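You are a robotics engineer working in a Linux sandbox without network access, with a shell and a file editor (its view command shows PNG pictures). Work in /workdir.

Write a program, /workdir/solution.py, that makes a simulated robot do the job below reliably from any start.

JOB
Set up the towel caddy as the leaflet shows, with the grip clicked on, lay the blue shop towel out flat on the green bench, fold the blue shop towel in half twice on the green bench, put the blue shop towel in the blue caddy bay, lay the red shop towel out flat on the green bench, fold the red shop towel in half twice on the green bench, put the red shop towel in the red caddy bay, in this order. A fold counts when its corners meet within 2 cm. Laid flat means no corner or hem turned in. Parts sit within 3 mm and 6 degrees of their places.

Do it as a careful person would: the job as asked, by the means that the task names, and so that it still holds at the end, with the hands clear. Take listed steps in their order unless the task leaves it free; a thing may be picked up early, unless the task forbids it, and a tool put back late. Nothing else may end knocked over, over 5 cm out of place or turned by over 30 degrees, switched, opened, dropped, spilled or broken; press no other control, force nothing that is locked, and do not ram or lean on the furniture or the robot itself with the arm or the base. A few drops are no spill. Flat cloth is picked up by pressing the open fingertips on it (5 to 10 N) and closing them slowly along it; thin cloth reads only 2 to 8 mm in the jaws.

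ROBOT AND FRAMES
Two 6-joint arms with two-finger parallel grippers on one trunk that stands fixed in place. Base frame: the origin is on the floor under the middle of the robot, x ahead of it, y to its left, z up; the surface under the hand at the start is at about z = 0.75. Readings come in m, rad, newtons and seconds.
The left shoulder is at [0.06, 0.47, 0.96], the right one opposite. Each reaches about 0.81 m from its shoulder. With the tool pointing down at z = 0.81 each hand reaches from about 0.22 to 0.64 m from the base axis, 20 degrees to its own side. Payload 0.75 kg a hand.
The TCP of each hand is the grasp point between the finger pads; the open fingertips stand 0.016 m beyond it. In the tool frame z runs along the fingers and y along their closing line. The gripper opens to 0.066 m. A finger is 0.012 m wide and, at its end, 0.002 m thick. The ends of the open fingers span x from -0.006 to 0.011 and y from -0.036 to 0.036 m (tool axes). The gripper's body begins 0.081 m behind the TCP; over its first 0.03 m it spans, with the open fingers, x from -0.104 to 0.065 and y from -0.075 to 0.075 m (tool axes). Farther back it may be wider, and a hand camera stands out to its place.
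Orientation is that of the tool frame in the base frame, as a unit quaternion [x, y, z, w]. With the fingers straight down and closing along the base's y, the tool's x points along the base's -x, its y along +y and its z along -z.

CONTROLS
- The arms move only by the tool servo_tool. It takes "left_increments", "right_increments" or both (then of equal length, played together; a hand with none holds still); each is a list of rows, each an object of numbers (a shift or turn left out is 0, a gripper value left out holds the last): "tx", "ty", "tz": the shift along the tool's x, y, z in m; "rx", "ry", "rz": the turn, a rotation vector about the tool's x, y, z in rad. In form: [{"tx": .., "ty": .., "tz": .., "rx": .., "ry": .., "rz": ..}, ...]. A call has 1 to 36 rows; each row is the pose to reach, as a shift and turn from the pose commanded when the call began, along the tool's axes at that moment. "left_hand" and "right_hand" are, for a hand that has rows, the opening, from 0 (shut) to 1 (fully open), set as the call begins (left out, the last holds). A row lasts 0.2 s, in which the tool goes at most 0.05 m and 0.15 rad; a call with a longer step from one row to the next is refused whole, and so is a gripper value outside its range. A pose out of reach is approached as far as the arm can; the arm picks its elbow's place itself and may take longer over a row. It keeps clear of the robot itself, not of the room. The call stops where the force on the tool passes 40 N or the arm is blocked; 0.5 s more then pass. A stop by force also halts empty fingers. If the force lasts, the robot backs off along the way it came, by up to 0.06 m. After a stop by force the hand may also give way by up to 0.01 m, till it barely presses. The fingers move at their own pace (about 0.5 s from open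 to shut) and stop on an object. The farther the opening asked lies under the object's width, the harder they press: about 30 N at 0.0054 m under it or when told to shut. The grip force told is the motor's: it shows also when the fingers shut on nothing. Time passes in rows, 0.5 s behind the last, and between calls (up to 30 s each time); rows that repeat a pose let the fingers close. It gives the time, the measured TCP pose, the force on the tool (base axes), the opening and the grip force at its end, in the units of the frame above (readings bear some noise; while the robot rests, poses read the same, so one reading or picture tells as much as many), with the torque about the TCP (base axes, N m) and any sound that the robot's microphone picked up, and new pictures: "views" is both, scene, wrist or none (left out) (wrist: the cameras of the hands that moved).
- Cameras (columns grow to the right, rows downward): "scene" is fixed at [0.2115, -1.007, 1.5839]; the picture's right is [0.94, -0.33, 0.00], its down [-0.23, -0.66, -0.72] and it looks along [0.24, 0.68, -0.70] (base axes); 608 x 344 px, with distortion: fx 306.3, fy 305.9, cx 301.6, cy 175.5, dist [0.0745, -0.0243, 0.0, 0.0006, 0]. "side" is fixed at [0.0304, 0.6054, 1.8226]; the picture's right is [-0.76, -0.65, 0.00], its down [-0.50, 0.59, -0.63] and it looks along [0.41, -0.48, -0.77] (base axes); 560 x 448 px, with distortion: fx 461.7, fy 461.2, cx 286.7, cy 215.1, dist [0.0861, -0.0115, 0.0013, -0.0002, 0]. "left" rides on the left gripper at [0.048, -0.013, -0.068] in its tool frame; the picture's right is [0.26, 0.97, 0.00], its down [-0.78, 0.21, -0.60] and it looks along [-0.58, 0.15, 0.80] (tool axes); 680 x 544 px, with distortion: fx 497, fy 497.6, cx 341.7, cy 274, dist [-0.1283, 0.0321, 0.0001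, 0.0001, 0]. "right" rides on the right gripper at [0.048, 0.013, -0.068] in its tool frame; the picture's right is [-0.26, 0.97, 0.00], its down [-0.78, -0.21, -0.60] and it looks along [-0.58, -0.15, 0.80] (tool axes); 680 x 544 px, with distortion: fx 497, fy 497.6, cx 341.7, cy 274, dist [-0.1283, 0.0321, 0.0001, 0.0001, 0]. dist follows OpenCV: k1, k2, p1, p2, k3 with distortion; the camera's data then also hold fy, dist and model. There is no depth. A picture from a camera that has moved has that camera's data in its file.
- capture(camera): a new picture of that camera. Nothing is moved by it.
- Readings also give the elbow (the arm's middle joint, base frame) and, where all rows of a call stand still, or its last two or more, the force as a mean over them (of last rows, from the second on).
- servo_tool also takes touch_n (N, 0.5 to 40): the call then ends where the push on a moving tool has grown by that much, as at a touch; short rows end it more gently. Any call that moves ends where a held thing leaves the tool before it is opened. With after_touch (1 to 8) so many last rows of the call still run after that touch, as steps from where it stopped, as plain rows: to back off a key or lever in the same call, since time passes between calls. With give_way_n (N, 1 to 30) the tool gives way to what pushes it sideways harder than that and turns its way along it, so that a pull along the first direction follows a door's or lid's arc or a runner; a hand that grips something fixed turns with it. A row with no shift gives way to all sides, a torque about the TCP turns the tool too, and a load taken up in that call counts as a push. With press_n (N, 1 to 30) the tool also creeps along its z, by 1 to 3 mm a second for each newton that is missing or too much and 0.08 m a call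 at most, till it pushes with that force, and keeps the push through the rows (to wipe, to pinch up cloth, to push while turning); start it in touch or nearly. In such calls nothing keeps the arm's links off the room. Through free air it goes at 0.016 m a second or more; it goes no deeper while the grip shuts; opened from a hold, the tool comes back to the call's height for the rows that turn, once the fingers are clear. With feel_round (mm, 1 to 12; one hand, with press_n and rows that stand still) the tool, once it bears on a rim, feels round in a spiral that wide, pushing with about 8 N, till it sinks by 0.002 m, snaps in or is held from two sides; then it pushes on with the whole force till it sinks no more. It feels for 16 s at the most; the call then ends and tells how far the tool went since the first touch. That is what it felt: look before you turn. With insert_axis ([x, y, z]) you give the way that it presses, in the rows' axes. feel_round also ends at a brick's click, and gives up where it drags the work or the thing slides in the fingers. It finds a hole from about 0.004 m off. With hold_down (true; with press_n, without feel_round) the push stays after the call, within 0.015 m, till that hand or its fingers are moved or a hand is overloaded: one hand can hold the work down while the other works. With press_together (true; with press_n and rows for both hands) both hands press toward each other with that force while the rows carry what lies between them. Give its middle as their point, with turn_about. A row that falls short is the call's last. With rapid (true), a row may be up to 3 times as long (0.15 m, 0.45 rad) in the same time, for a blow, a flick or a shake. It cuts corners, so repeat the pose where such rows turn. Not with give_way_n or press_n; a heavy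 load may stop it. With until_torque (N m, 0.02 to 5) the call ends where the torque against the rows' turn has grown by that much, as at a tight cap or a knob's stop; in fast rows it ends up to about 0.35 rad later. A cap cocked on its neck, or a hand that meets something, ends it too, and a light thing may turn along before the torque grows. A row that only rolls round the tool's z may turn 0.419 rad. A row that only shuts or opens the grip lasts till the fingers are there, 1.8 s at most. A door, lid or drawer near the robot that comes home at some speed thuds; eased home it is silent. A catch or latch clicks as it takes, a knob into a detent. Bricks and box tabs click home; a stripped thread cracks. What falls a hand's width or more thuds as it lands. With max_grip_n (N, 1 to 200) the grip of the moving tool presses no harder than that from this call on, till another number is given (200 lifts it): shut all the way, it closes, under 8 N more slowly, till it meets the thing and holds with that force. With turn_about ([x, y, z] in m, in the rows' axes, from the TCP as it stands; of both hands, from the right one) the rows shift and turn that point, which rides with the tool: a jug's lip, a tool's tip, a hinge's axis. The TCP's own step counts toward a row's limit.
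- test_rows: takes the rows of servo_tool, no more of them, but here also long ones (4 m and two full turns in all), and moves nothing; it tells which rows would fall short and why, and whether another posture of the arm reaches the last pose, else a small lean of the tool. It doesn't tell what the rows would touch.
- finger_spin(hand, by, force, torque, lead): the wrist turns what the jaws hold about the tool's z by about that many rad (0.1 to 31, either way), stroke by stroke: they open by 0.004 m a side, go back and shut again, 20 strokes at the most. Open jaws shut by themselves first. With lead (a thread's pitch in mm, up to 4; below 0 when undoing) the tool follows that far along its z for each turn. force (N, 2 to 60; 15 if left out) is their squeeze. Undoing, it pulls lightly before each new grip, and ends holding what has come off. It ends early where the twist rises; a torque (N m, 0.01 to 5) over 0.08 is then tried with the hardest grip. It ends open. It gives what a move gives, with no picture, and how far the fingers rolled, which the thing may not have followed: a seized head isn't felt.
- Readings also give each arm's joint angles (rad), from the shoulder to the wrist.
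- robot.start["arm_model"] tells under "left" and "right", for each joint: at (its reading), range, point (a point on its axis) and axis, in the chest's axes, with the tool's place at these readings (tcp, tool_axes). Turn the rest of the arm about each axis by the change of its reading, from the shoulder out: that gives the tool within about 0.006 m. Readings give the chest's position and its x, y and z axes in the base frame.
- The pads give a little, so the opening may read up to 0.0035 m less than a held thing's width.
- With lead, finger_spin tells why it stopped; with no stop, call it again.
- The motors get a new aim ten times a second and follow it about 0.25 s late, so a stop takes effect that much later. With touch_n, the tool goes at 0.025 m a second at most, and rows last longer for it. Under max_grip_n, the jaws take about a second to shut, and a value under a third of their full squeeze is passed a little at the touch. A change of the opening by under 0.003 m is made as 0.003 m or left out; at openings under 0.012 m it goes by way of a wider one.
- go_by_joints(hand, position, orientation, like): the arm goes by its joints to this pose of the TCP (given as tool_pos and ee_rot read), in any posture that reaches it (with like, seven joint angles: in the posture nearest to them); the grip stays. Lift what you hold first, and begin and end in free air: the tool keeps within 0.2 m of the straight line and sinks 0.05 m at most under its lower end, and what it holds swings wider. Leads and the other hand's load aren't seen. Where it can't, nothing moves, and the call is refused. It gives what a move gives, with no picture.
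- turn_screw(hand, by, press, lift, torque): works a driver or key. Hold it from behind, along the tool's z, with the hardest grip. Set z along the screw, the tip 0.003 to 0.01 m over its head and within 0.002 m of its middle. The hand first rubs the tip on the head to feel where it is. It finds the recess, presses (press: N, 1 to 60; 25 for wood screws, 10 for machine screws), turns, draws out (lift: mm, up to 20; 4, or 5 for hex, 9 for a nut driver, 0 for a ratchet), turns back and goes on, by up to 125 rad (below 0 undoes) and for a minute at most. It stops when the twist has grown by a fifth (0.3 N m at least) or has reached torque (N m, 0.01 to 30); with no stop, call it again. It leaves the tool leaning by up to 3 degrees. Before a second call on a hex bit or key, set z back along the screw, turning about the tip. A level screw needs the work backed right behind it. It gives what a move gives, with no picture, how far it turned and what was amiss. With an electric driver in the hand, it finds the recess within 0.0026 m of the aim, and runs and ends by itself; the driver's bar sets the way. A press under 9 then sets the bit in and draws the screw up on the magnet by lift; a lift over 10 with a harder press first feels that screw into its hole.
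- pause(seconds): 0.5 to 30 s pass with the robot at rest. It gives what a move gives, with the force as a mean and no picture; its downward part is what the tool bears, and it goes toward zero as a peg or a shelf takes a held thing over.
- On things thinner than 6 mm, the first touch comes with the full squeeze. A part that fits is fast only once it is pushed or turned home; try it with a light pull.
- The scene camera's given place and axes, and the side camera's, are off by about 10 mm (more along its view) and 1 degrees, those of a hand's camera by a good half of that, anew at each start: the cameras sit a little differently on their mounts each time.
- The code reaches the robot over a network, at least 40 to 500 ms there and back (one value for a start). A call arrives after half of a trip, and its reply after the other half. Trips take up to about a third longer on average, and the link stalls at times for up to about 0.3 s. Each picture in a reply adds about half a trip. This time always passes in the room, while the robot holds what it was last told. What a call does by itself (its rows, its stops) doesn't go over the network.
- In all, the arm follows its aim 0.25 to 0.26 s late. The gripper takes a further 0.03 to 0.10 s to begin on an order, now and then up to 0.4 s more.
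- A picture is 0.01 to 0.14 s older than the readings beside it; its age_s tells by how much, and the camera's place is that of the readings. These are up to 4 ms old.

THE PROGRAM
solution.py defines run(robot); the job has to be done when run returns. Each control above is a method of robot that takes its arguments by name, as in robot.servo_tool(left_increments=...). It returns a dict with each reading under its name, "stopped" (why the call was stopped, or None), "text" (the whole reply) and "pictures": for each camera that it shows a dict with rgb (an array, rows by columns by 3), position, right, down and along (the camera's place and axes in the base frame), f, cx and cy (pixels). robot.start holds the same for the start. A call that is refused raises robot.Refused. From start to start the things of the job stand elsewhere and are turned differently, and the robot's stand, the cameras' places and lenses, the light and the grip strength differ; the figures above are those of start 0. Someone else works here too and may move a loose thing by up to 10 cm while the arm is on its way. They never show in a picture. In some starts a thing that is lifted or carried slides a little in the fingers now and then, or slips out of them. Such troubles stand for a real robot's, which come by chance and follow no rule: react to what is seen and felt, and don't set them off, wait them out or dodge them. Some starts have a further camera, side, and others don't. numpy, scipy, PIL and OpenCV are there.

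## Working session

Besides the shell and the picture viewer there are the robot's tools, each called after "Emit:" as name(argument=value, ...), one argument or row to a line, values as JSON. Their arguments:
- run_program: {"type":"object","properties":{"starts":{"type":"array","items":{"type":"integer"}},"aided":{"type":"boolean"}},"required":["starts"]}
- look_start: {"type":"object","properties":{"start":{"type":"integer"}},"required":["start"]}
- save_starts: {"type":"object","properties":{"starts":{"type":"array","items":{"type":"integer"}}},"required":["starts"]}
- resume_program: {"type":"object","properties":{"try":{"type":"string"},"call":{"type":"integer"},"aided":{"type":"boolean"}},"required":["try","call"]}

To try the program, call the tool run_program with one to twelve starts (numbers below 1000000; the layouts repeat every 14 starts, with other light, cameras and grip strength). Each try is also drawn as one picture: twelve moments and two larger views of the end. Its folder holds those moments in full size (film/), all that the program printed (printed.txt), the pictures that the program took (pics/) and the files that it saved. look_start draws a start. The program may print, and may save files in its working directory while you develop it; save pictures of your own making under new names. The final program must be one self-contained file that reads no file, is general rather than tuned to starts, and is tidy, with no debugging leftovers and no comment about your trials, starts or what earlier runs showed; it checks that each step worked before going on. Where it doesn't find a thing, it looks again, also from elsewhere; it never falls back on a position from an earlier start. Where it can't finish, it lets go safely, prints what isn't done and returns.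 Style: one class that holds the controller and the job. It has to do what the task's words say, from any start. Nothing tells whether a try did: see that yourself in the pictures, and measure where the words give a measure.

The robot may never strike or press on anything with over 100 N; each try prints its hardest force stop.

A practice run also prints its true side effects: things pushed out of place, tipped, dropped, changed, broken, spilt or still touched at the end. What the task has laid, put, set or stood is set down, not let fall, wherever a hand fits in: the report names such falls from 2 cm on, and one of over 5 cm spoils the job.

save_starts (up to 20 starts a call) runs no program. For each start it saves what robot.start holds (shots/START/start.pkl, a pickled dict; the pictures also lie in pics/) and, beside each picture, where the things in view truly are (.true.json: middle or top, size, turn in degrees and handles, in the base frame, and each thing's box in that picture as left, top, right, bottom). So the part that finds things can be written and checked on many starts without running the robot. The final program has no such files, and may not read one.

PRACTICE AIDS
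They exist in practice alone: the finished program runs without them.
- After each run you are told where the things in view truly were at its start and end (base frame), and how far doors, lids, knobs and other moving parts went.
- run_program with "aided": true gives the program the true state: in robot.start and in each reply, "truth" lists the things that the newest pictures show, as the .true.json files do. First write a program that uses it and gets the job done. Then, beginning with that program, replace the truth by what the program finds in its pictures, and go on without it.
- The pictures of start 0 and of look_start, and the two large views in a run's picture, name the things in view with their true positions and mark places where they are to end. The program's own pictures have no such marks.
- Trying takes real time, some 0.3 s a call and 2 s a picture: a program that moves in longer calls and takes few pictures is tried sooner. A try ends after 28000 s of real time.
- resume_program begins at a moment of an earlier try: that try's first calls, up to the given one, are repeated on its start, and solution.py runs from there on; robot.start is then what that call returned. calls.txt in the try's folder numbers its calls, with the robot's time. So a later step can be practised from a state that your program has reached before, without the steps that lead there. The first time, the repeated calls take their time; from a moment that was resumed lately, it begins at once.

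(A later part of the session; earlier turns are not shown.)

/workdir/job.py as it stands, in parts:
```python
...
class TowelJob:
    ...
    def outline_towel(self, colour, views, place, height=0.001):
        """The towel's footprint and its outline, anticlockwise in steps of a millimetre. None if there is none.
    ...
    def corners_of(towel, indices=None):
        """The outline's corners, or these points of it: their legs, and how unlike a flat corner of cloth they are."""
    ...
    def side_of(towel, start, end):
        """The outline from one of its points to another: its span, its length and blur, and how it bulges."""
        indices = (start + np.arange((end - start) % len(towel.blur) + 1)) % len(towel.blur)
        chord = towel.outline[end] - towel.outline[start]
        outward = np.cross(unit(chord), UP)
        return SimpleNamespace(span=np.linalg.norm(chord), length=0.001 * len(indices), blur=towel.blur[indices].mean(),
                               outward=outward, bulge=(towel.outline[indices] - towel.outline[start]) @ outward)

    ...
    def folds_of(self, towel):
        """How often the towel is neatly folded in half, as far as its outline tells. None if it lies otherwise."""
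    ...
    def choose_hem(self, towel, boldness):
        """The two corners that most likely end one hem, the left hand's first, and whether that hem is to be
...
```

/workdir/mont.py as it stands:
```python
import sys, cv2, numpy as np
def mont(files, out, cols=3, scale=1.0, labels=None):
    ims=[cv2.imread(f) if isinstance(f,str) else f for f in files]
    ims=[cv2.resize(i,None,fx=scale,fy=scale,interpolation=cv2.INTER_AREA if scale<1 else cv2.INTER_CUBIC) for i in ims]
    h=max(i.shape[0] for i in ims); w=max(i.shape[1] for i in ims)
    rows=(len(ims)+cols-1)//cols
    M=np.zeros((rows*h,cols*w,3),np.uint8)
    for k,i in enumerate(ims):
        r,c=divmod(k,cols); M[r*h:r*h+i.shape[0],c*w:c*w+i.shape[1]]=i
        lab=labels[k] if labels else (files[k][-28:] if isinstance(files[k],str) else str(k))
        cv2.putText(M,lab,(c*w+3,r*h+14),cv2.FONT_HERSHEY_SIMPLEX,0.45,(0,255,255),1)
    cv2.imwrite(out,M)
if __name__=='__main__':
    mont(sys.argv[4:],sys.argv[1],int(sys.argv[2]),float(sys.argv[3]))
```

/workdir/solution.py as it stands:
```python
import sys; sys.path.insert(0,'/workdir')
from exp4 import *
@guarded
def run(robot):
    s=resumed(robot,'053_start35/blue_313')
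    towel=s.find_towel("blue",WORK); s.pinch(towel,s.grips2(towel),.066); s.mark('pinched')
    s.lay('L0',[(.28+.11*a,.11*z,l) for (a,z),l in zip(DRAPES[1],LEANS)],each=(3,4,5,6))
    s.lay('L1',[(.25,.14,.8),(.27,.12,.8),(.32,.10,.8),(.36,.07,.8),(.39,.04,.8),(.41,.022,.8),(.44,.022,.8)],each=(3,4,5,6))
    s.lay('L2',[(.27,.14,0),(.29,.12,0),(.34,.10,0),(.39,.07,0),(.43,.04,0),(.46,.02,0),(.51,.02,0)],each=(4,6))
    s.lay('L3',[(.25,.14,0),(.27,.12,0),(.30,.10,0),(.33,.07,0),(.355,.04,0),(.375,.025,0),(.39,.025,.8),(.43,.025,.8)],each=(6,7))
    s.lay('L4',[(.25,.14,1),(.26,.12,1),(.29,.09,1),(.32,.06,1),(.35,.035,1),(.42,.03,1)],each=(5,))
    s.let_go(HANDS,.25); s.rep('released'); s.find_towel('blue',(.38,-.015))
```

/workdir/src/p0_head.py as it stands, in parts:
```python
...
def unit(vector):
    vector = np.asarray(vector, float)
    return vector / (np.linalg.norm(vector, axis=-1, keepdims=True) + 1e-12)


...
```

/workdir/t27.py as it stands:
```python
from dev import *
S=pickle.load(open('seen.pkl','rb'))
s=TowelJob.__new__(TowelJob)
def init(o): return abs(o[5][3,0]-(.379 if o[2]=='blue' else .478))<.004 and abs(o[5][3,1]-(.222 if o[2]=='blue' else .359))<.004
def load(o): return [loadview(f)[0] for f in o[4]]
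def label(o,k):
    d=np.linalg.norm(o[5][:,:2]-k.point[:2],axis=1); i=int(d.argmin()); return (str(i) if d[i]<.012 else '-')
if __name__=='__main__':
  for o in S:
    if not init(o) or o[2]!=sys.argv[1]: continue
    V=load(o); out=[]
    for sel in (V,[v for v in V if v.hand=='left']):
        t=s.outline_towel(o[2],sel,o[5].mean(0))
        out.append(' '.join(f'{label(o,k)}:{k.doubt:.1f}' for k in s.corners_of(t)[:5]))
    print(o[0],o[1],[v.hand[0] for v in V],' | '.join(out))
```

View /workdir/v/a.png

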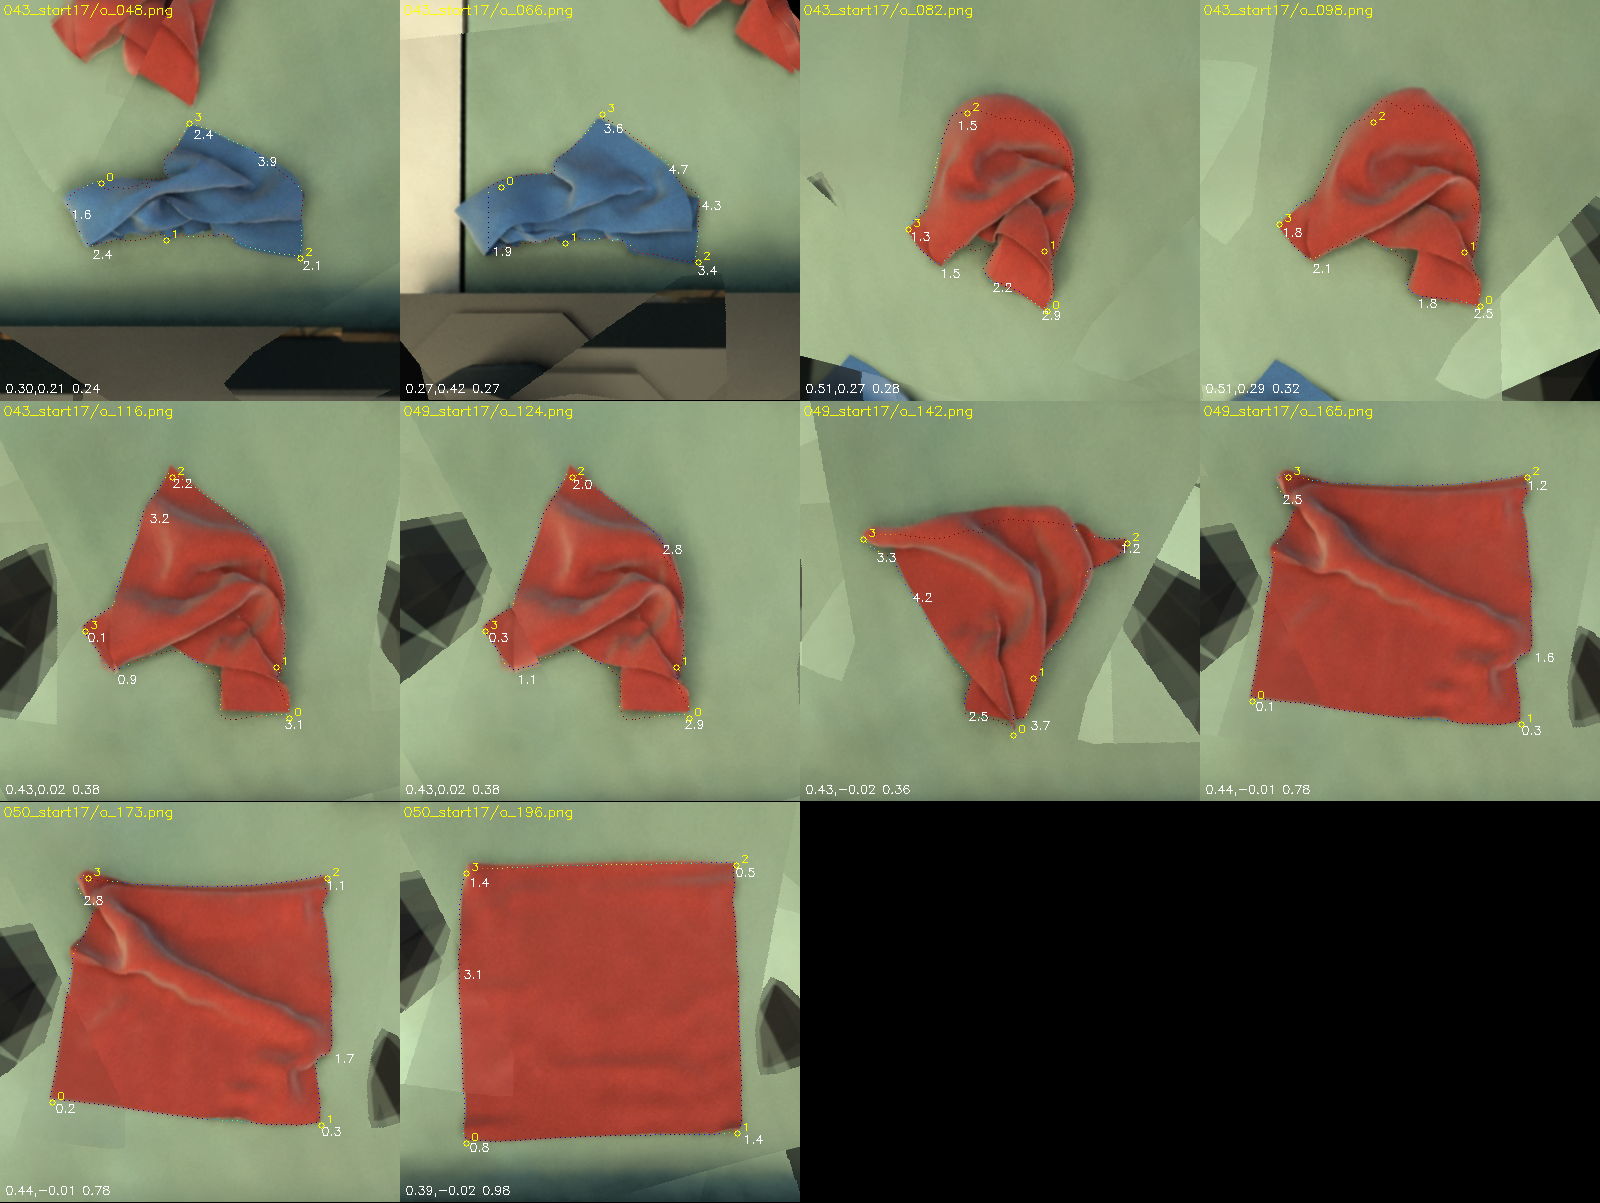

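```bash
cd /workdir && python3 - <<'E'
import glob,os,re
from mont import mont
fs=[]
for d in sorted(glob.glob('runs/053_*')):
    a=sorted(glob.glob(d+'/o_*'))
    fs+=a[1:4]
mont(fs,'v/a.png',6,0.72,[f[14:] for f in fs])
E
```

```text
(no output)
```

View /workdir/v/a.png

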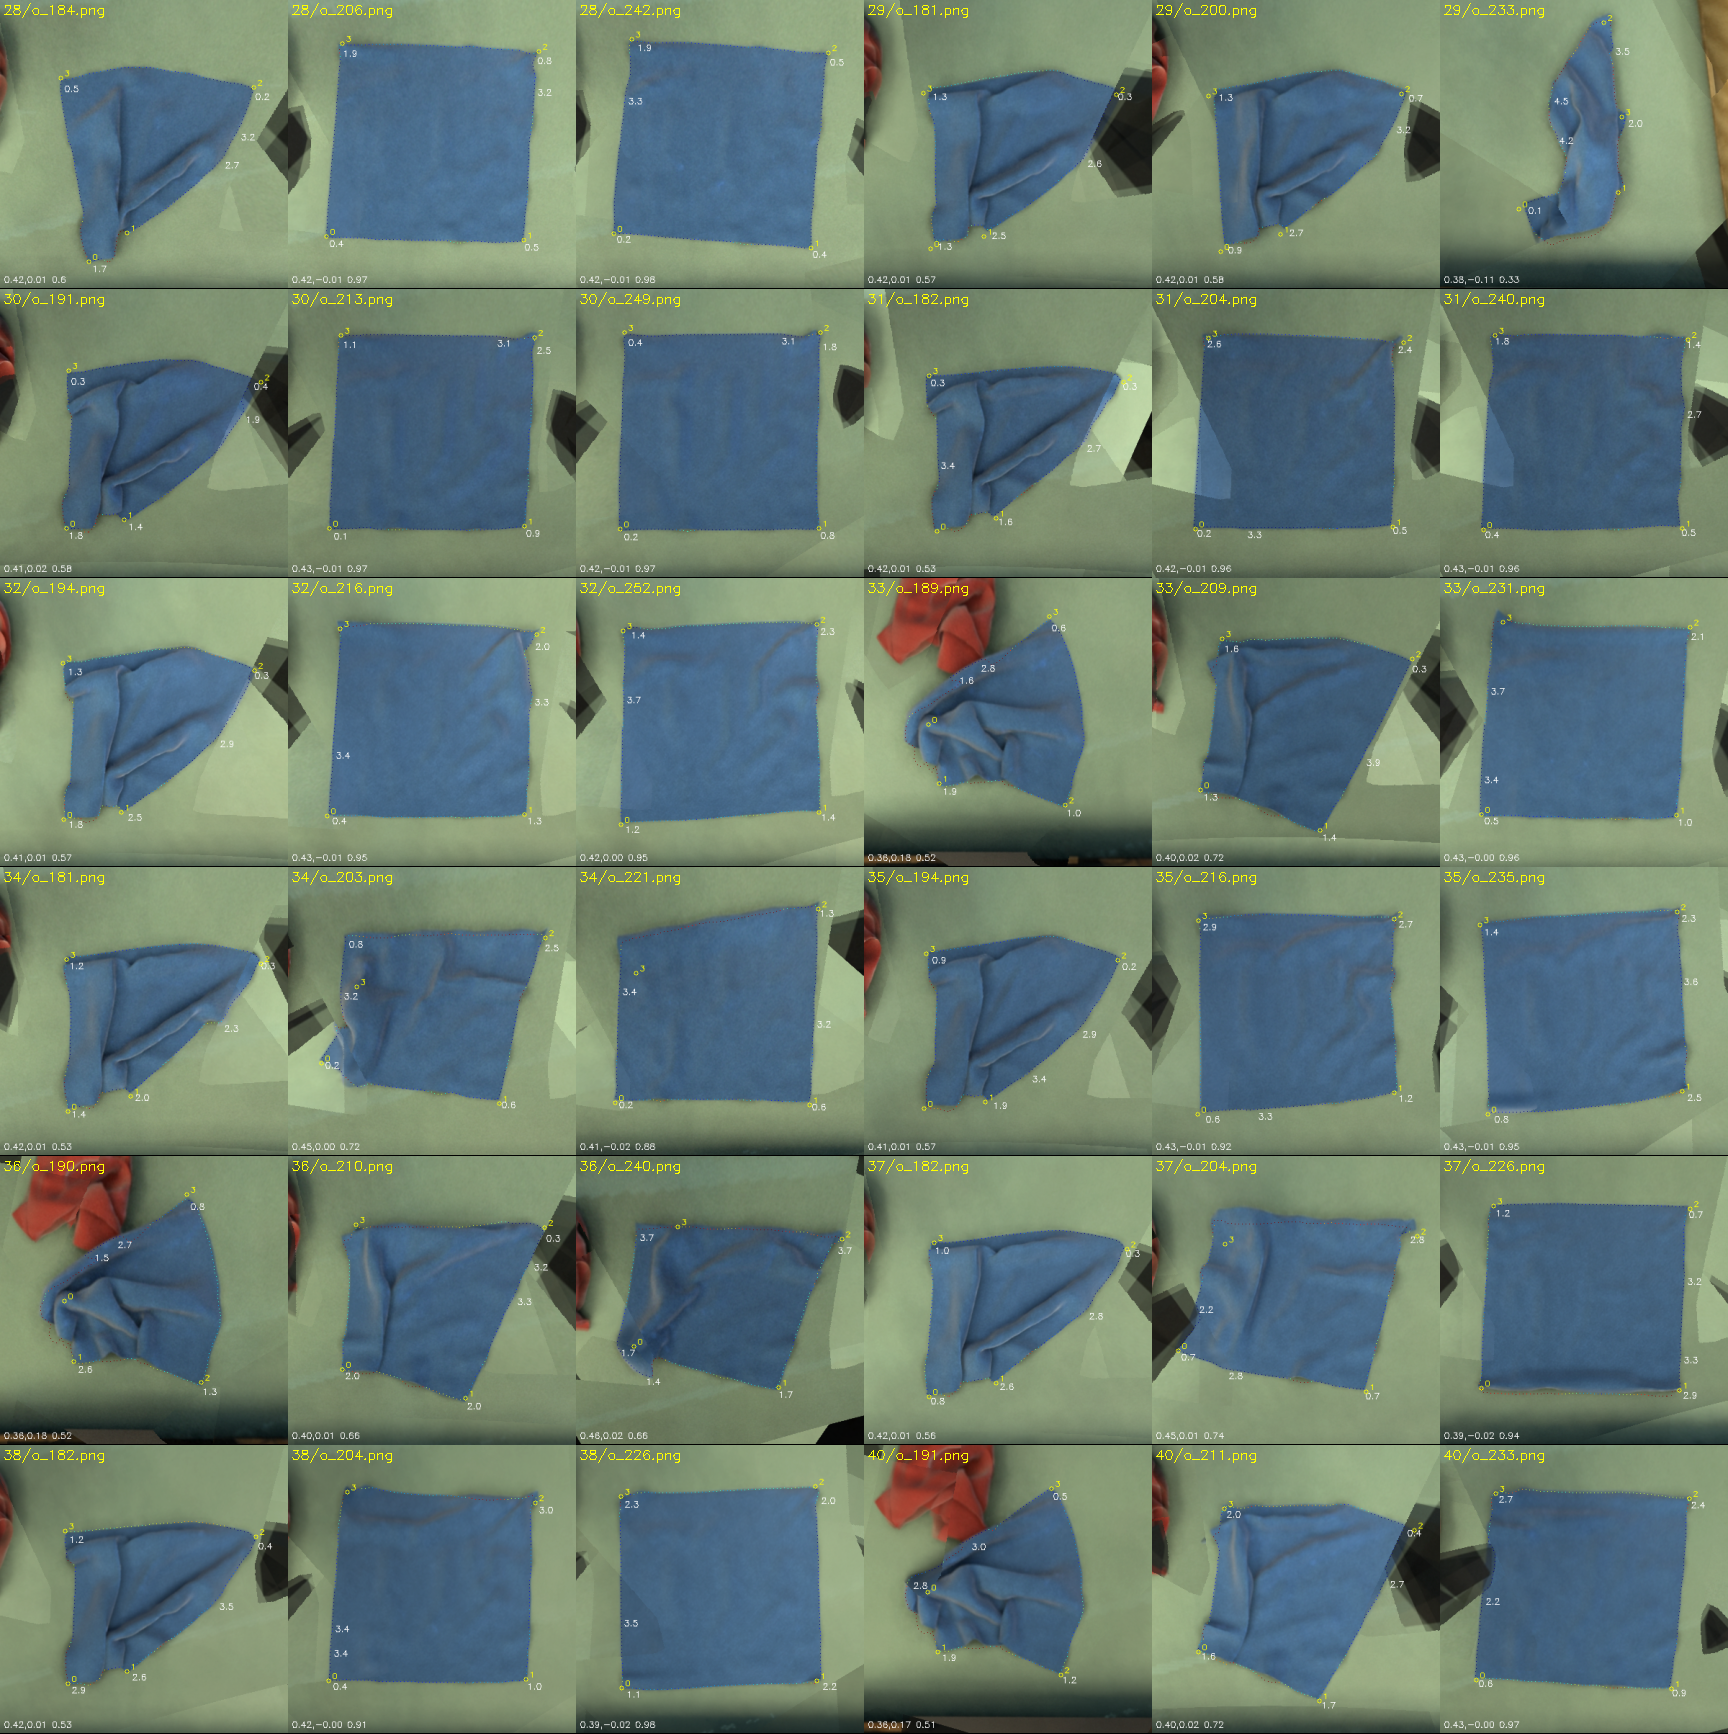

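```bash
cd /workdir && cat runs/043_start17/solution.py | head -70; python3 - <<'E'
import glob,os,re
from mont import mont
fs=[]
for d in sorted(glob.glob('runs/043_*')):
    a=sorted(glob.glob(d+'/o_*')); print(d,[x[-7:-4] for x in a])
E
```

```text
import sys; sys.path.insert(0,'/workdir')
from exp2 import *
K=int(os.getcwd().split('start')[-1])
PLAN={15:'B',16:'B',22:'B',27:'B',17:'R1',19:'R1',20:'R2',21:'R2',23:'R3',26:'R3',24:'R4',25:'R5'}
def job_of(s,plan):
    if plan=='B':
        s.set_up_caddy(); towel=s.find_towel('blue'); pair=(2,3)
        towel,ok=s.stretch(towel,pair)
        if not ok:
            towel=s.tow_one(towel,s.corner(towel,2),lambda p,o:[p+[.02,-.05,0],p+[.08,-.1,0]]); towel,ok=s.stretch(towel,pair)
    else:
        b=s.find_towel('blue'); s.slide_towel(b,b.centre,at((.26,.42),0),0.0)
        towel=s.find_towel('red'); pair=(2,3) if plan=='R2' else (3,0)
        if plan=='R4':
            towel=s.tow_one(towel,s.corner(towel,3),lambda p,o:[p+.03*o,at((.42,.38),0),at((.36,.28),0),at((.34,.15),0),at((.36,.0),0),at((.42,-.08),0)])
        elif plan=='R5':
            towel=s.tow_one(towel,s.corner(towel,0),lambda p,o:[p+.03*o,at((.33,.12),0),at((.33,-.05),0)])
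        else:
            towel=s.tow_one(towel,s.corner(towel,3),lambda p,o:[p+.03*o,p+.06*o])
            if plan=='R3': towel=s.tow_one(towel,s.corner(towel,0),lambda p,o:[p+.03*o,at((.33,.12),0),at((.33,-.05),0)])
            else: towel=s.slide_towel(towel,towel.centre,WORK+[-.03,-.03,0] if plan=='R2' else WORK,0.0)
        towel,ok=s.stretch(towel,pair)
    s.mark('stretched'); towel=s.take(towel,pair); s.mark('flat')
    if towel.area<.85*SIDE**2: return
    TUNE.smooth=1+K%2; towel=s.smooth(towel); s.mark('smooth')
    towel=s.do_fold(s.do_fold(towel,0),1)
    if plan=='B':
        s.stow(towel); s.log('stowed',s.is_stowed('blue')); s.log('RESULT 3',s.gaps('blue',2))
@guarded
def run(robot):
    s=Exp(Counting(robot)); s.has_side='side' in robot.start['pictures']
    s.calibrate(); s.save('cal'); job_of(s,PLAN[K])
runs/043_start15 ['166', '182', '200', '223', '259', '284', '302', '327', '356']
runs/043_start16 ['166', '183', '201', '224', '246', '271', '289', '314', '343']
runs/043_start17 ['048', '066', '082', '098', '116', '134', '153']
runs/043_start19 ['048', '066', '082', '098', '116', '134', '157']
runs/043_start20 ['048', '066', '082', '098', '116']
runs/043_start21 ['048', '066', '082', '098', '116']
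runs/043_start22 ['166', '183', '201', '224']
runs/043_start23 ['048', '066', '082', '098', '114', '132', '151']
runs/043_start24 ['048', '066', '082', '098', '116', '147']
runs/043_start25 ['048', '066', '082', '098', '116', '149']
runs/043_start26 ['048', '066', '082', '098', '114', '132', '151']
runs/043_start27 ['173', '190', '208', '231', '267', '292', '310', '335', '365']
```

```bash
cd /workdir && python3 - <<'E'
import glob,os,re
from mont import mont
fs=[]
for k in (15,16,22,27): fs+=sorted(glob.glob(f'runs/043_start{k}/o_*'))[1:4]
for k in (19,20,21): fs+=sorted(glob.glob(f'runs/043_start{k}/o_*'))[4:5]
for k in (23,24,25): fs+=sorted(glob.glob(f'runs/043_start{k}/o_*'))[4:7]
mont(fs,'v/a.png',6,0.72,[f[14:] for f in fs])
E
```

```text
(no output)
```

View /workdir/v/a.png

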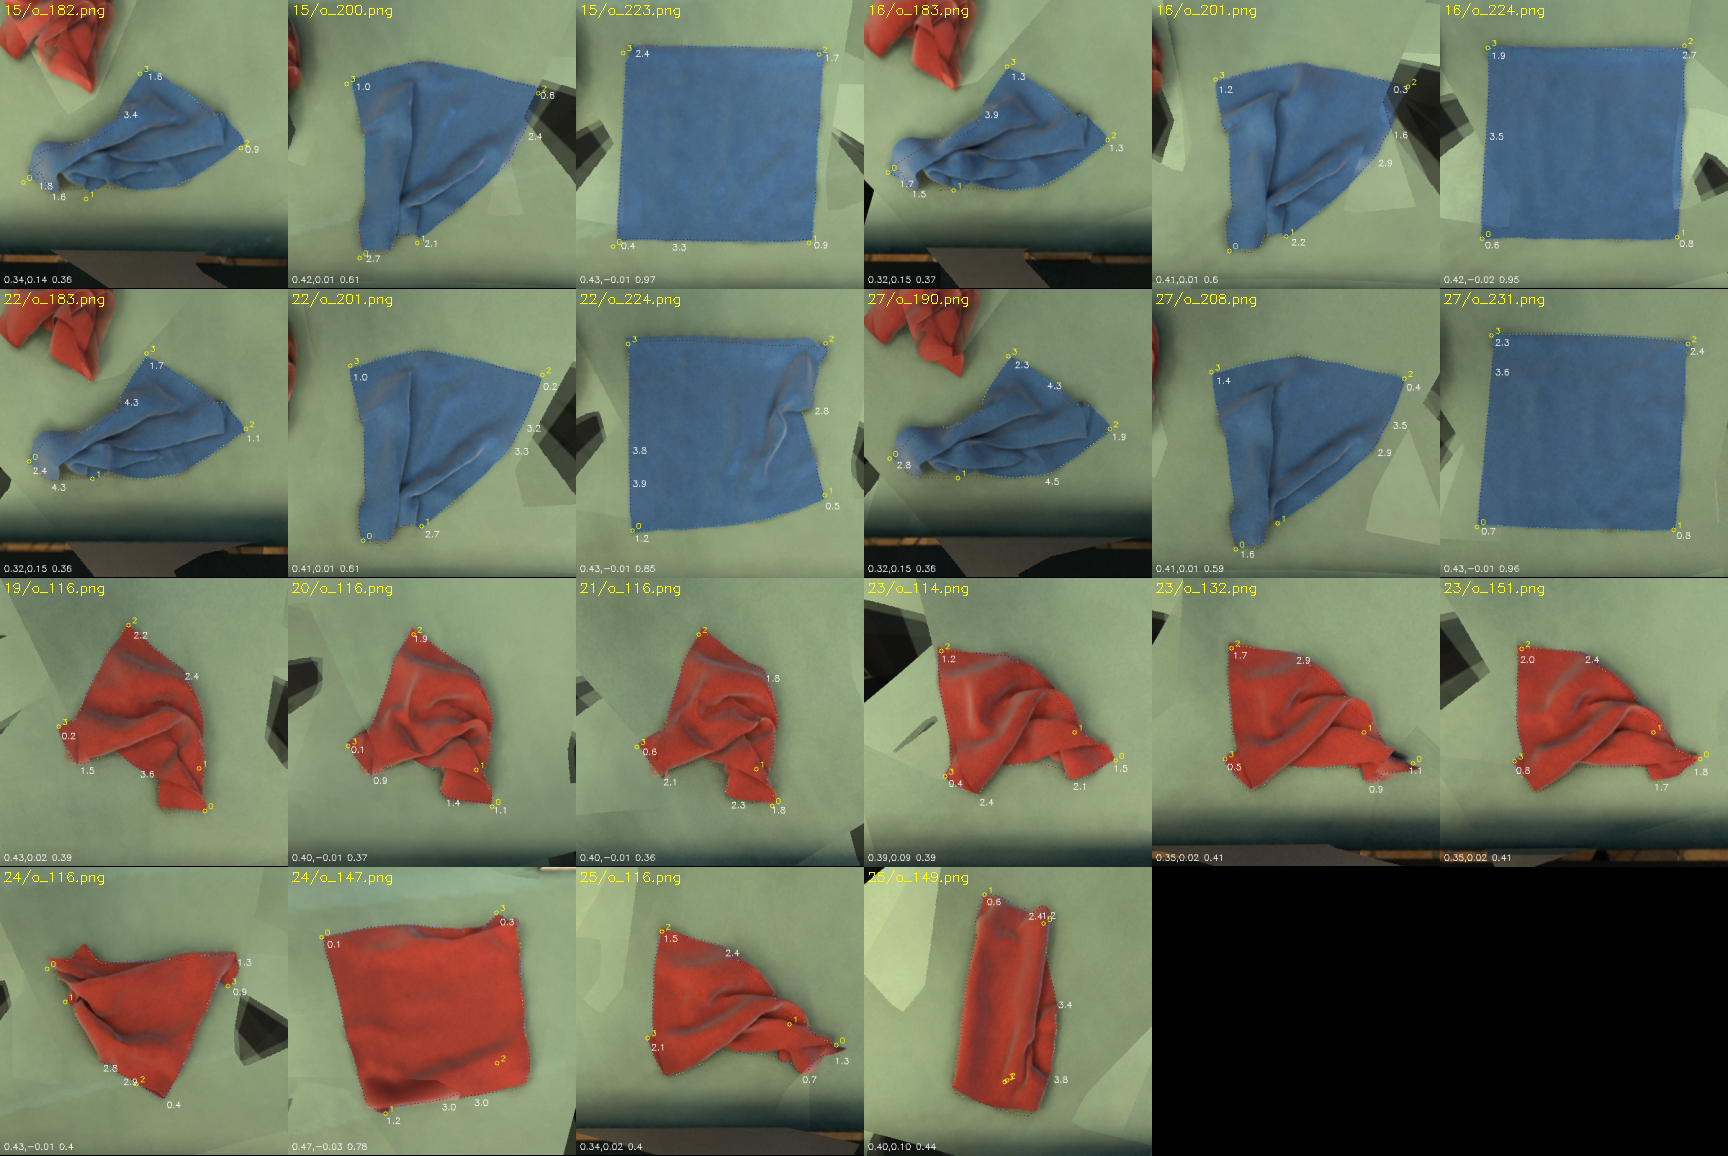

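```bash
cd /workdir && cat t26.py t30.py dev.py | head -120
```

```text
# collects (views, truth) for every SEEN line
from dev import *
import re
out=[]
for d in sorted(glob.glob('runs/04[1-9]_*')+glob.glob('runs/05*_*')):
    if not os.path.exists(d+'/log.txt'): continue
    fs=sorted(glob.glob(d+'/views/*.pkl'))
    for l in open(d+'/log.txt'):
        m=re.match(r'\[(\d+) \d+s\] SEEN (\w+) area ([\d.]+).*TRUE (.*)',l)
        if m and m[4]!='None':
            n=int(m[1]); F=[f for f in fs if n-9<int(os.path.basename(f)[:-4])<=n][-3:]; T=eval(m[4])
            out.append((d[5:],n,m[2],float(m[3]),F,np.array(T[0])/1000))
pickle.dump(out,open('seen.pkl','wb')); print(len(out))
first=[o for o in out if abs(o[5][3,0]-(.379 if o[2]=='blue' else .478))<.004 and abs(o[5][3,1]-(.222 if o[2]=='blue' else .359))<.004]
print([(o[0],o[1],o[2]) for o in first])
from t27 import *
s.log=lambda *a:None; s.chance=np.random.default_rng(0)
import collections
R=collections.defaultdict(list)
for o in S:
    V=load(o)
    if o[5][:,1].mean()>.12: V=[v for v in V if v.hand=='left']
    t=s.outline_towel(o[2],V,o[5].mean(0))
    if not t or .2<o[3]<.29 and o[5][:,1].mean()<.1: continue
    if o[3]>.8: R['flat'].append((o[0][:3]+o[0][9:],o[1],round(o[3],2),s.folds_of(t),int(s.quad_of(t).bends.max()*1000)))
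    if s.folds_of(t) is not None: continue
    h=s.choose_hem(t,0)
    R[o[2]+('I' if init(o) else '')].append(o[0][1:3]+o[0][9:]+':'+str(o[1])+'='+(''.join(label(o,k) for k in h[0])+('+' if h[1]>0 else '<') if h else 'x'))
for k,v in R.items(): print(k,*v)
import sys,pickle,time,json,glob,os; sys.path.insert(0,'/workdir')
from job import *
from mont import mont
np.set_printoptions(linewidth=200,suppress=True,precision=1)
r=np.radians
class Fake:
    def __init__(s,st): s.start=pickle.load(open(f'/workdir/shots/{st}/start.pkl','rb'))
def loadpic(f):
    p=json.load(open(f[:-4]+'.json')); p['rgb']=cv2.imread(f)[:,:,::-1].copy(); return p
def bgr(v,sc=1,gamma=1):
    im=np.clip(255*(np.maximum(v.rgb[:,:,::-1],0)/255)**gamma,0,255).astype(np.uint8)
    return cv2.resize(im,None,fx=sc,fy=sc,interpolation=cv2.INTER_CUBIC) if sc!=1 else np.ascontiguousarray(im)
def drawsegs(v,thing,segs,im,sc=1,col=(0,255,0)):
    cam=compose(invert(thing),v.camera)
    for a,b in segs:
        P=np.linspace(a,b,12)
        if ((P-cam[0])@cam[1][:,2]).min()<0.02: continue
        uv=(project(v,cam,P)+0.5)*sc-0.5
        cv2.polylines(im,[(uv*16).round().astype(np.int32)],False,col,1,cv2.LINE_AA,4)
    return im
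def rect(u0,u1,v0,v1,z):
    P=[(u0,v0,z),(u1,v0,z),(u1,v1,z),(u0,v1,z)]; return [(np.array(P[i]),np.array(P[(i+1)%4])) for i in range(4)]
def box(u0,u1,v0,v1,z0,z1):
    return rect(u0,u1,v0,v1,z0)+rect(u0,u1,v0,v1,z1)+[(np.array([u,v,z0]),np.array([u,v,z1])) for u in (u0,u1) for v in (v0,v1)]
rot=lambda im: cv2.rotate(im,cv2.ROTATE_180)
def true_caddy(st):
    t=[t for t in json.load(open(f'/workdir/shots/{st%14}/pics/000_right.true.json'))['things'] if t['name']=='towel caddy'][0]
    return (np.array([*t['centre'][:2],0.75]),turn([0,0,r(t['yaw']+90)]))
def view_of(s,f,width=0.066):
    h='left' if 'left' in f.split('/')[-1] else 'right'
    p=loadpic(f); tool=compose(s.read_camera(p),invert(s.arms[h].read_mount)); q=s.posture(h,tool,-0.3)
    s.state=dict(s.state); s.state[h+'_joint angles']=np.insert(q,2,0); s.state[h+'_tool_pos']=tool[0]; s.state[h+'_ee_rot']=Rotation.from_matrix(tool[1]).as_quat(); s.state[h+'_gripper_width']=width
    return s.make_view(h,p)
def plane(v,cam,origin,ax,ay,xr,yr,sc=6,lab='',gamma=.7,tick=10):
    """rectified image of the plane origin+x*ax+y*ay (mm ranges), cam in same frame"""
    xs=np.arange(xr[0],xr[1],1/sc); ys=np.arange(yr[1],yr[0],-1/sc); X,Y=np.meshgrid(xs,ys)
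    P=np.array(origin)/1000+(X[...,None]*np.array(ax)+Y[...,None]*np.array(ay))/1000
    px=project(v,cam,P).reshape(*X.shape,2).astype(np.float32)
    im=cv2.remap(v.rgb.astype(np.float32),px[...,0],px[...,1],cv2.INTER_CUBIC); im=np.ascontiguousarray(np.clip(255*(np.maximum(im,0)/200)**gamma,0,255).astype(np.uint8)[:,:,::-1])
    for x in range(int(np.ceil(xr[0]/tick))*tick,int(xr[1]),tick):
        for y in range(int(np.ceil(yr[0]/tick))*tick,int(yr[1]),tick):
            cv2.drawMarker(im,(int((x-xr[0])*sc),int((yr[1]-y)*sc)),(255,255,0),cv2.MARKER_CROSS,5)
        cv2.putText(im,str(x),(int((x-xr[0])*sc)-8,im.shape[0]-3),0,.35,(255,255,255))
    for y in range(int(np.ceil(yr[0]/tick))*tick,int(yr[1]),tick): cv2.putText(im,str(y),(1,int((yr[1]-y)*sc)+4),0,.35,(255,255,255))
    return im
def loadview(f):
    v,c,held,truth=pickle.load(open(f,'rb')); seen=(v.masks['seen']>0)*np.uint8(255); v.masks=TowelJob.classify(v.rgb); v.masks['seen']=seen; return v,c,held,truth
def drawpart(v,part,pose,im,col=(0,255,0)):
    cam=compose(invert(pose),v.camera); return drawsegs(v,pose,[(l.points[0],l.points[-1]) for l in TowelJob.part_edges(part,cam[0])],im,1,col)
```

```bash
cd /workdir && cat t27.py; python3 t26.py; cat > t31.py <<'E'
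from t27 import *
s.log=lambda *a:None
def parts(t,k):
    sh=lambda n:t.outline[(k+n)%len(t.outline)]
    a,b=unit(sh(22)-sh(5)),unit(sh(-22)-sh(-5)); ang=np.degrees(np.arctan2(np.cross(a,b)[2],a@b))
    f=lambda n:ndimage.uniform_filter1d(t.blur,n,mode='wrap')[k]
    return f'a{ang:.0f} tb{f(13):.1f} lb{f(45):.1f}'
for o in S:
    if o[2]!='red' or not init(o): continue
    V=load(o); V=[v for v in V if v.hand=='left']
    t=s.outline_towel(o[2],V,o[5].mean(0))
    print(o[0],len(V),' | '.join(f'{label(o,k)} {k.doubt:.1f} {parts(t,k.index)}' for k in s.corners_of(t)[:3]))
E
python3 t31.py
```

```text
from dev import *
S=pickle.load(open('seen.pkl','rb'))
s=TowelJob.__new__(TowelJob)
def init(o): return abs(o[5][3,0]-(.379 if o[2]=='blue' else .478))<.004 and abs(o[5][3,1]-(.222 if o[2]=='blue' else .359))<.004
def load(o): return [loadview(f)[0] for f in o[4]]
def label(o,k):
    d=np.linalg.norm(o[5][:,:2]-k.point[:2],axis=1); i=int(d.argmin()); return (str(i) if d[i]<.012 else '-')
if __name__=='__main__':
  for o in S:
    if not init(o) or o[2]!=sys.argv[1]: continue
    V=load(o); out=[]
    for sel in (V,[v for v in V if v.hand=='left']):
        t=s.outline_towel(o[2],sel,o[5].mean(0))
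        out.append(' '.join(f'{label(o,k)}:{k.doubt:.1f}' for k in s.corners_of(t)[:5]))
    print(o[0],o[1],[v.hand[0] for v in V],' | '.join(out))
385
[('041_start15', 162, 'blue'), ('041_start16', 162, 'blue'), ('041_start17', 179, 'blue'), ('041_start19', 161, 'blue'), ('041_start20', 168, 'blue'), ('041_start20', 374, 'red'), ('041_start21', 161, 'red'), ('041_start22', 176, 'red'), ('041_start23', 162, 'red'), ('041_start26', 162, 'red'), ('041_start27', 272, 'red'), ('042_start15', 48, 'blue'), ('042_start16', 48, 'blue'), ('042_start17', 48, 'blue'), ('042_start19', 48, 'blue'), ('042_start20', 48, 'blue'), ('042_start21', 48, 'blue'), ('042_start22', 48, 'blue'), ('042_start23', 48, 'blue'), ('042_start26', 48, 'blue'), ('042_start27', 48, 'blue'), ('043_start15', 166, 'blue'), ('043_start16', 166, 'blue'), ('043_start17', 48, 'blue'), ('043_start17', 82, 'red'), ('043_start19', 48, 'blue'), ('043_start19', 82, 'red'), ('043_start20', 48, 'blue'), ('043_start20', 82, 'red'), ('043_start21', 48, 'blue'), ('043_start21', 82, 'red'), ('043_start22', 166, 'blue'), ('043_start23', 48, 'blue'), ('043_start23', 82, 'red'), ('043_start24', 48, 'blue'), ('043_start24', 82, 'red'), ('043_start25', 48, 'blue'), ('043_start25', 82, 'red'), ('043_start26', 48, 'blue'), ('043_start26', 82, 'red'), ('043_start27', 173, 'blue'), ('053_start28', 164, 'blue'), ('053_start28', 365, 'red'), ('053_start29', 163, 'blue'), ('053_start30', 171, 'blue'), ('053_start30', 372, 'red'), ('053_start31', 164, 'blue'), ('053_start31', 391, 'red'), ('053_start32', 176, 'blue'), ('053_start32', 375, 'red'), ('053_start33', 163, 'blue'), ('053_start34', 163, 'blue'), ('053_start34', 402, 'red'), ('053_start35', 176, 'blue'), ('053_start35', 394, 'red'), ('053_start36', 164, 'blue'), ('053_start36',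 482, 'red'), ('053_start37', 164, 'blue'), ('053_start38', 164, 'blue'), ('053_start40', 165, 'blue'), ('053_start40', 392, 'red')]
041_start20 2 3 0.4 a95 tb0.0 lb0.0 | - 0.9 a102 tb0.0 lb1.5 | 0 1.1 a82 tb0.1 lb2.0
041_start21 2 3 0.1 a93 tb0.0 lb0.0 | - 0.9 a98 tb0.4 lb2.1 | 0 1.4 a89 tb0.0 lb1.5
041_start22 2 3 0.4 a93 tb0.0 lb0.0 | - 1.1 a98 tb0.8 lb2.4 | 0 1.2 a81 tb0.3 lb2.1
041_start23 2 3 0.5 a95 tb0.7 lb0.4 | 0 0.7 a85 tb0.2 lb0.9 | - 0.9 a101 tb0.3 lb1.6
041_start26 2 0 1.0 a88 tb0.2 lb0.4 | - 1.0 a108 tb0.0 lb1.3 | - 1.3 a105 tb0.6 lb1.4
041_start27 2 3 1.1 a97 tb1.7 lb1.3 | 2 1.2 a111 tb0.0 lb1.6 | - 1.3 a106 tb0.8 lb1.9
043_start17 2 0 0.9 a82 tb0.2 lb0.8 | - 1.0 a105 tb0.4 lb1.2 | 3 1.0 a97 tb1.9 lb1.2
043_start19 2 3 0.4 a95 tb0.0 lb0.0 | - 0.8 a102 tb0.0 lb1.5 | 0 0.8 a87 tb0.1 lb1.9
043_start20 2 3 0.6 a96 tb0.3 lb0.3 | - 0.9 a103 tb0.2 lb1.5 | 0 1.1 a84 tb0.2 lb1.9
043_start21 2 3 0.4 a96 tb0.0 lb0.0 | - 0.9 a99 tb0.1 lb1.8 | - 1.2 a95 tb0.4 lb0.9
043_start23 2 3 0.6 a95 tb1.1 lb0.8 | - 1.2 a98 tb1.0 lb2.6 | - 1.2 a108 tb0.0 lb2.2
043_start24 2 3 0.5 a96 tb0.8 lb0.4 | - 0.9 a102 tb0.3 lb1.3 | 2 1.2 a108 tb0.0 lb2.0
043_start25 2 0 0.6 a84 tb0.0 lb1.1 | 3 0.8 a98 tb1.0 lb0.8 | - 0.8 a105 tb0.0 lb0.7
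043_start26 2 0 1.0 a89 tb0.2 lb0.5 | - 1.1 a108 tb0.0 lb1.3 | - 1.2 a105 tb0.5 lb1.4
053_start28 3 3 0.3 a93 tb0.0 lb0.0 | - 0.9 a93 tb0.8 lb2.1 | 2 1.3 a109 tb0.0 lb2.2
053_start30 3 3 0.1 a94 tb0.0 lb0.0 | - 0.8 a95 tb0.6 lb1.6 | 2 1.2 a109 tb0.0 lb2.1
053_start31 3 3 0.3 a95 tb0.0 lb0.0 | - 1.2 a94 tb1.5 lb2.6 | 2 1.3 a109 tb0.0 lb2.3
053_start32 3 3 0.7 a97 tb0.9 lb0.7 | 2 1.3 a108 tb0.0 lb2.4 | - 1.7 a95 tb2.4 lb3.5
053_start34 3 3 0.2 a94 tb0.0 lb0.0 | - 1.2 a96 tb1.3 lb2.4 | 2 1.2 a108 tb0.0 lb2.2
053_start35 3 3 0.4 a95 tb0.4 lb0.2 | - 1.2 a99 tb1.2 lb2.1 | 2 1.2 a108 tb0.0 lb2.1
053_start36 3 3 0.9 a96 tb1.4 lb1.1 | - 1.2 a110 tb0.0 lb1.7 | - 1.3 a99 tb1.4 lb2.3
053_start40 3 3 0.3 a94 tb0.1 lb0.3 | 0 1.1 a89 tb0.0 lb0.0 | 2 1.4 a113 tb0.0 lb2.0
```

```bash
cd /workdir && tail -n 12 runs/053_start36/log.txt | cut -c1-260; echo; grep -n "SEEN\|STATE\|smooth\|FAILED" runs/053_start38/log.txt | cut -c1-230; tail -n 30 runs/053_start36/calls.txt | cut -c1-150
```

```text
[578 989s] pinched [[[0.774, -1.5, 2.0], 0.0052, 0.2], [[3.8, -0.815, 1.1], 0.0022, 0.2]]
[579 992s] hanging 126.0 [0.0021, 0.0022]
[592 1017s] SEEN red area 0.971 sides [277, 259, 264, 260] blur [0.5, 1.2, 2.6, 0.4] doubt [1.3, 1.6, 1.8, 2.6, 3.1] TRUE [[[249, -152, 11], [510, -150, 11], [517, 116, 15], [258, 120, 3]], 0.97, 0.765, 'maxd', 379]
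[592 1017s] STATE red 0
[592 1017s] saved red_592 call 592 22:46:18
[592 1017s] smooth [0.35, 0.45]
[596 1024s] unmoved 5166 0.0 396 0.0
[597 1024s] unmoved 4859 0.0 555 0.0
[605 1037s] swept [[[1.5, -1.3, 1.7], 0.0638], [[2.1, 0.738, 1.6], 0.0642]]
[606 1038s] smooth [0.35, 0.35]
[610 1044s] unmoved 5295 0.179 273 0.0
[723 1240s] TOWEL FAILED red the red towel is not to be seen

52:[164 260s] SEEN blue area 0.236 sides [214, 65, 231, 47] blur [7.0, 4.5, 7.0, 5.7] doubt [1.0, 1.1, 2.9, 3.5, 3.9] TRUE [[[320, 310, 1], [263, 245, 1], [245, 111, 1], [380, 222, 1]], 0.24, 0.808, 'maxd', 213]
53:[164 260s] STATE blue None
60:[182 294s] SEEN blue area 0.508 sides [209, 241, 98, 256] blur [3.1, 2.7, 0.6, 3.5] doubt [0.4, 1.2, 2.6, 2.9, 3.5] TRUE [[[285, 116, 6], [302, 34, 2], [489, -145, 1], [497, 120, 1]], 0.53, 0.78, 'maxd', 331]
66:[204 336s] SEEN blue area 0.919 sides [271, 251, 267, 261] blur [1.2, 1.3, 3.5, 1.5] doubt [0.4, 1.0, 3.0, 3.4, 3.4] TRUE [[[292, 143, 2], [294, -131, 1], [539, -144, 3], [554, 117, 1]], 0.91, 0.768, 'maxd', 379]
67:[204 336s] STATE blue None
74:[226 380s] SEEN blue area 0.976 sides [263, 273, 266, 270] blur [1.0, 2.2, 0.7, 2.6] doubt [1.1, 2.0, 2.2, 2.3, 3.5] TRUE [[[250, 117, 1], [260, -154, 10], [530, -152, 1], [516, 118, 1]], 0.98, 0.76, 'maxd', 388]
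75:[226 380s] STATE blue 0
77:[226 380s] smooth [0.4, 0.3]
81:[240 400s] smooth [0.35, 0.35]
84:[253 420s] SEEN blue area 0.759 sides [268, 267, 267, 267] blur [0.0, 0.6, 2.1, 0.2] doubt [0.1, 0.2, 0.7, 1.0, 2.0] TRUE [[[243, 113, 1], [234, -154, 6], [502, -173, 1], [512, 97, 1]], 0.97, 0.761, 'maxd', 386]
85:[253 420s] TOWEL FAILED blue the blue towel is not folded and stowed
695 1197.5 s go_by_joints
696 1197.8 s capture
697 1200.5 s go_by_joints
698 1202.7 s go_by_joints
699 1203.0 s capture
700 1205.4 s go_by_joints
701 1207.7 s go_by_joints
702 1208.0 s capture
703 1210.3 s go_by_joints
704 1210.6 s capture
705 1213.7 s go_by_joints
706 1214.0 s capture
707 1216.0 s go_by_joints
708 1216.2 s capture
709 1219.2 s go_by_joints
710 1219.4 s capture
711 1221.7 s go_by_joints
712 1221.9 s capture
713 1225.2 s go_by_joints
714 1225.5 s capture
715 1228.0 s go_by_joints
716 1228.3 s capture
717 1230.1 s go_by_joints
718 1232.5 s go_by_joints
719 1232.8 s capture
720 1237.0 s go_by_joints
721 1237.3 s capture
722 1240.2 s go_by_joints
723 1240.4 s capture
724 1242.2 s go_by_joints
```

```bash
cd /workdir && cat > t32.py <<'E'
from t27 import *
s.log=lambda *a:None; s.chance=np.random.default_rng(0)
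def cr(t,k,n=42):
    N=len(t.blur); return max(np.abs(s.side_of(t,a%N,(a+n)%N).bulge).max() for a in (k.index,k.index-n))*1000
for o in S:
    heap=o[3]<.8 and o[0][:3] in ('043','053','049','050')
    if not heap: continue
    V=load(o)
    if o[5][:,1].mean()>.12: V=[v for v in V if v.hand=='left']
    t=s.outline_towel(o[2],V,o[5].mean(0))
    if not t or s.folds_of(t) is not None: continue
    if not (init(o) and o[0][:3]=='053' or o[2]=='red' and (o[1]==116 or o[0][:3] in('049','050')) or o[2]=='blue' and o[0][:3]=='053' and o[1]<212): continue
    h=s.choose_hem(t,0)
    print(o[0][1:3]+o[0][9:],o[1],o[2][0],'I'*init(o),' '.join(f'{label(o,k)}:{k.doubt:.1f}/{cr(t,k):.1f}' for k in s.corners_of(t)[:4]),'=>',h and ''.join(label(o,k) for k in h[0]))
E
python3 t32.py | sort -k3,4 -s
```

```text
Traceback (most recent call last):
  File "/workdir/t32.py", line 14, in <module>
    print(o[0][1:3]+o[0][9:],o[1],o[2][0],'I'*init(o),' '.join(f'{label(o,k)}:{k.doubt:.1f}/{cr(t,k):.1f}' for k in s.corners_of(t)[:4]),'=>',h and ''.join(label(o,k) for k in h[0]))
                                          ~~~^~~~~~~~
TypeError: can't multiply sequence by non-int of type 'numpy.bool'
```

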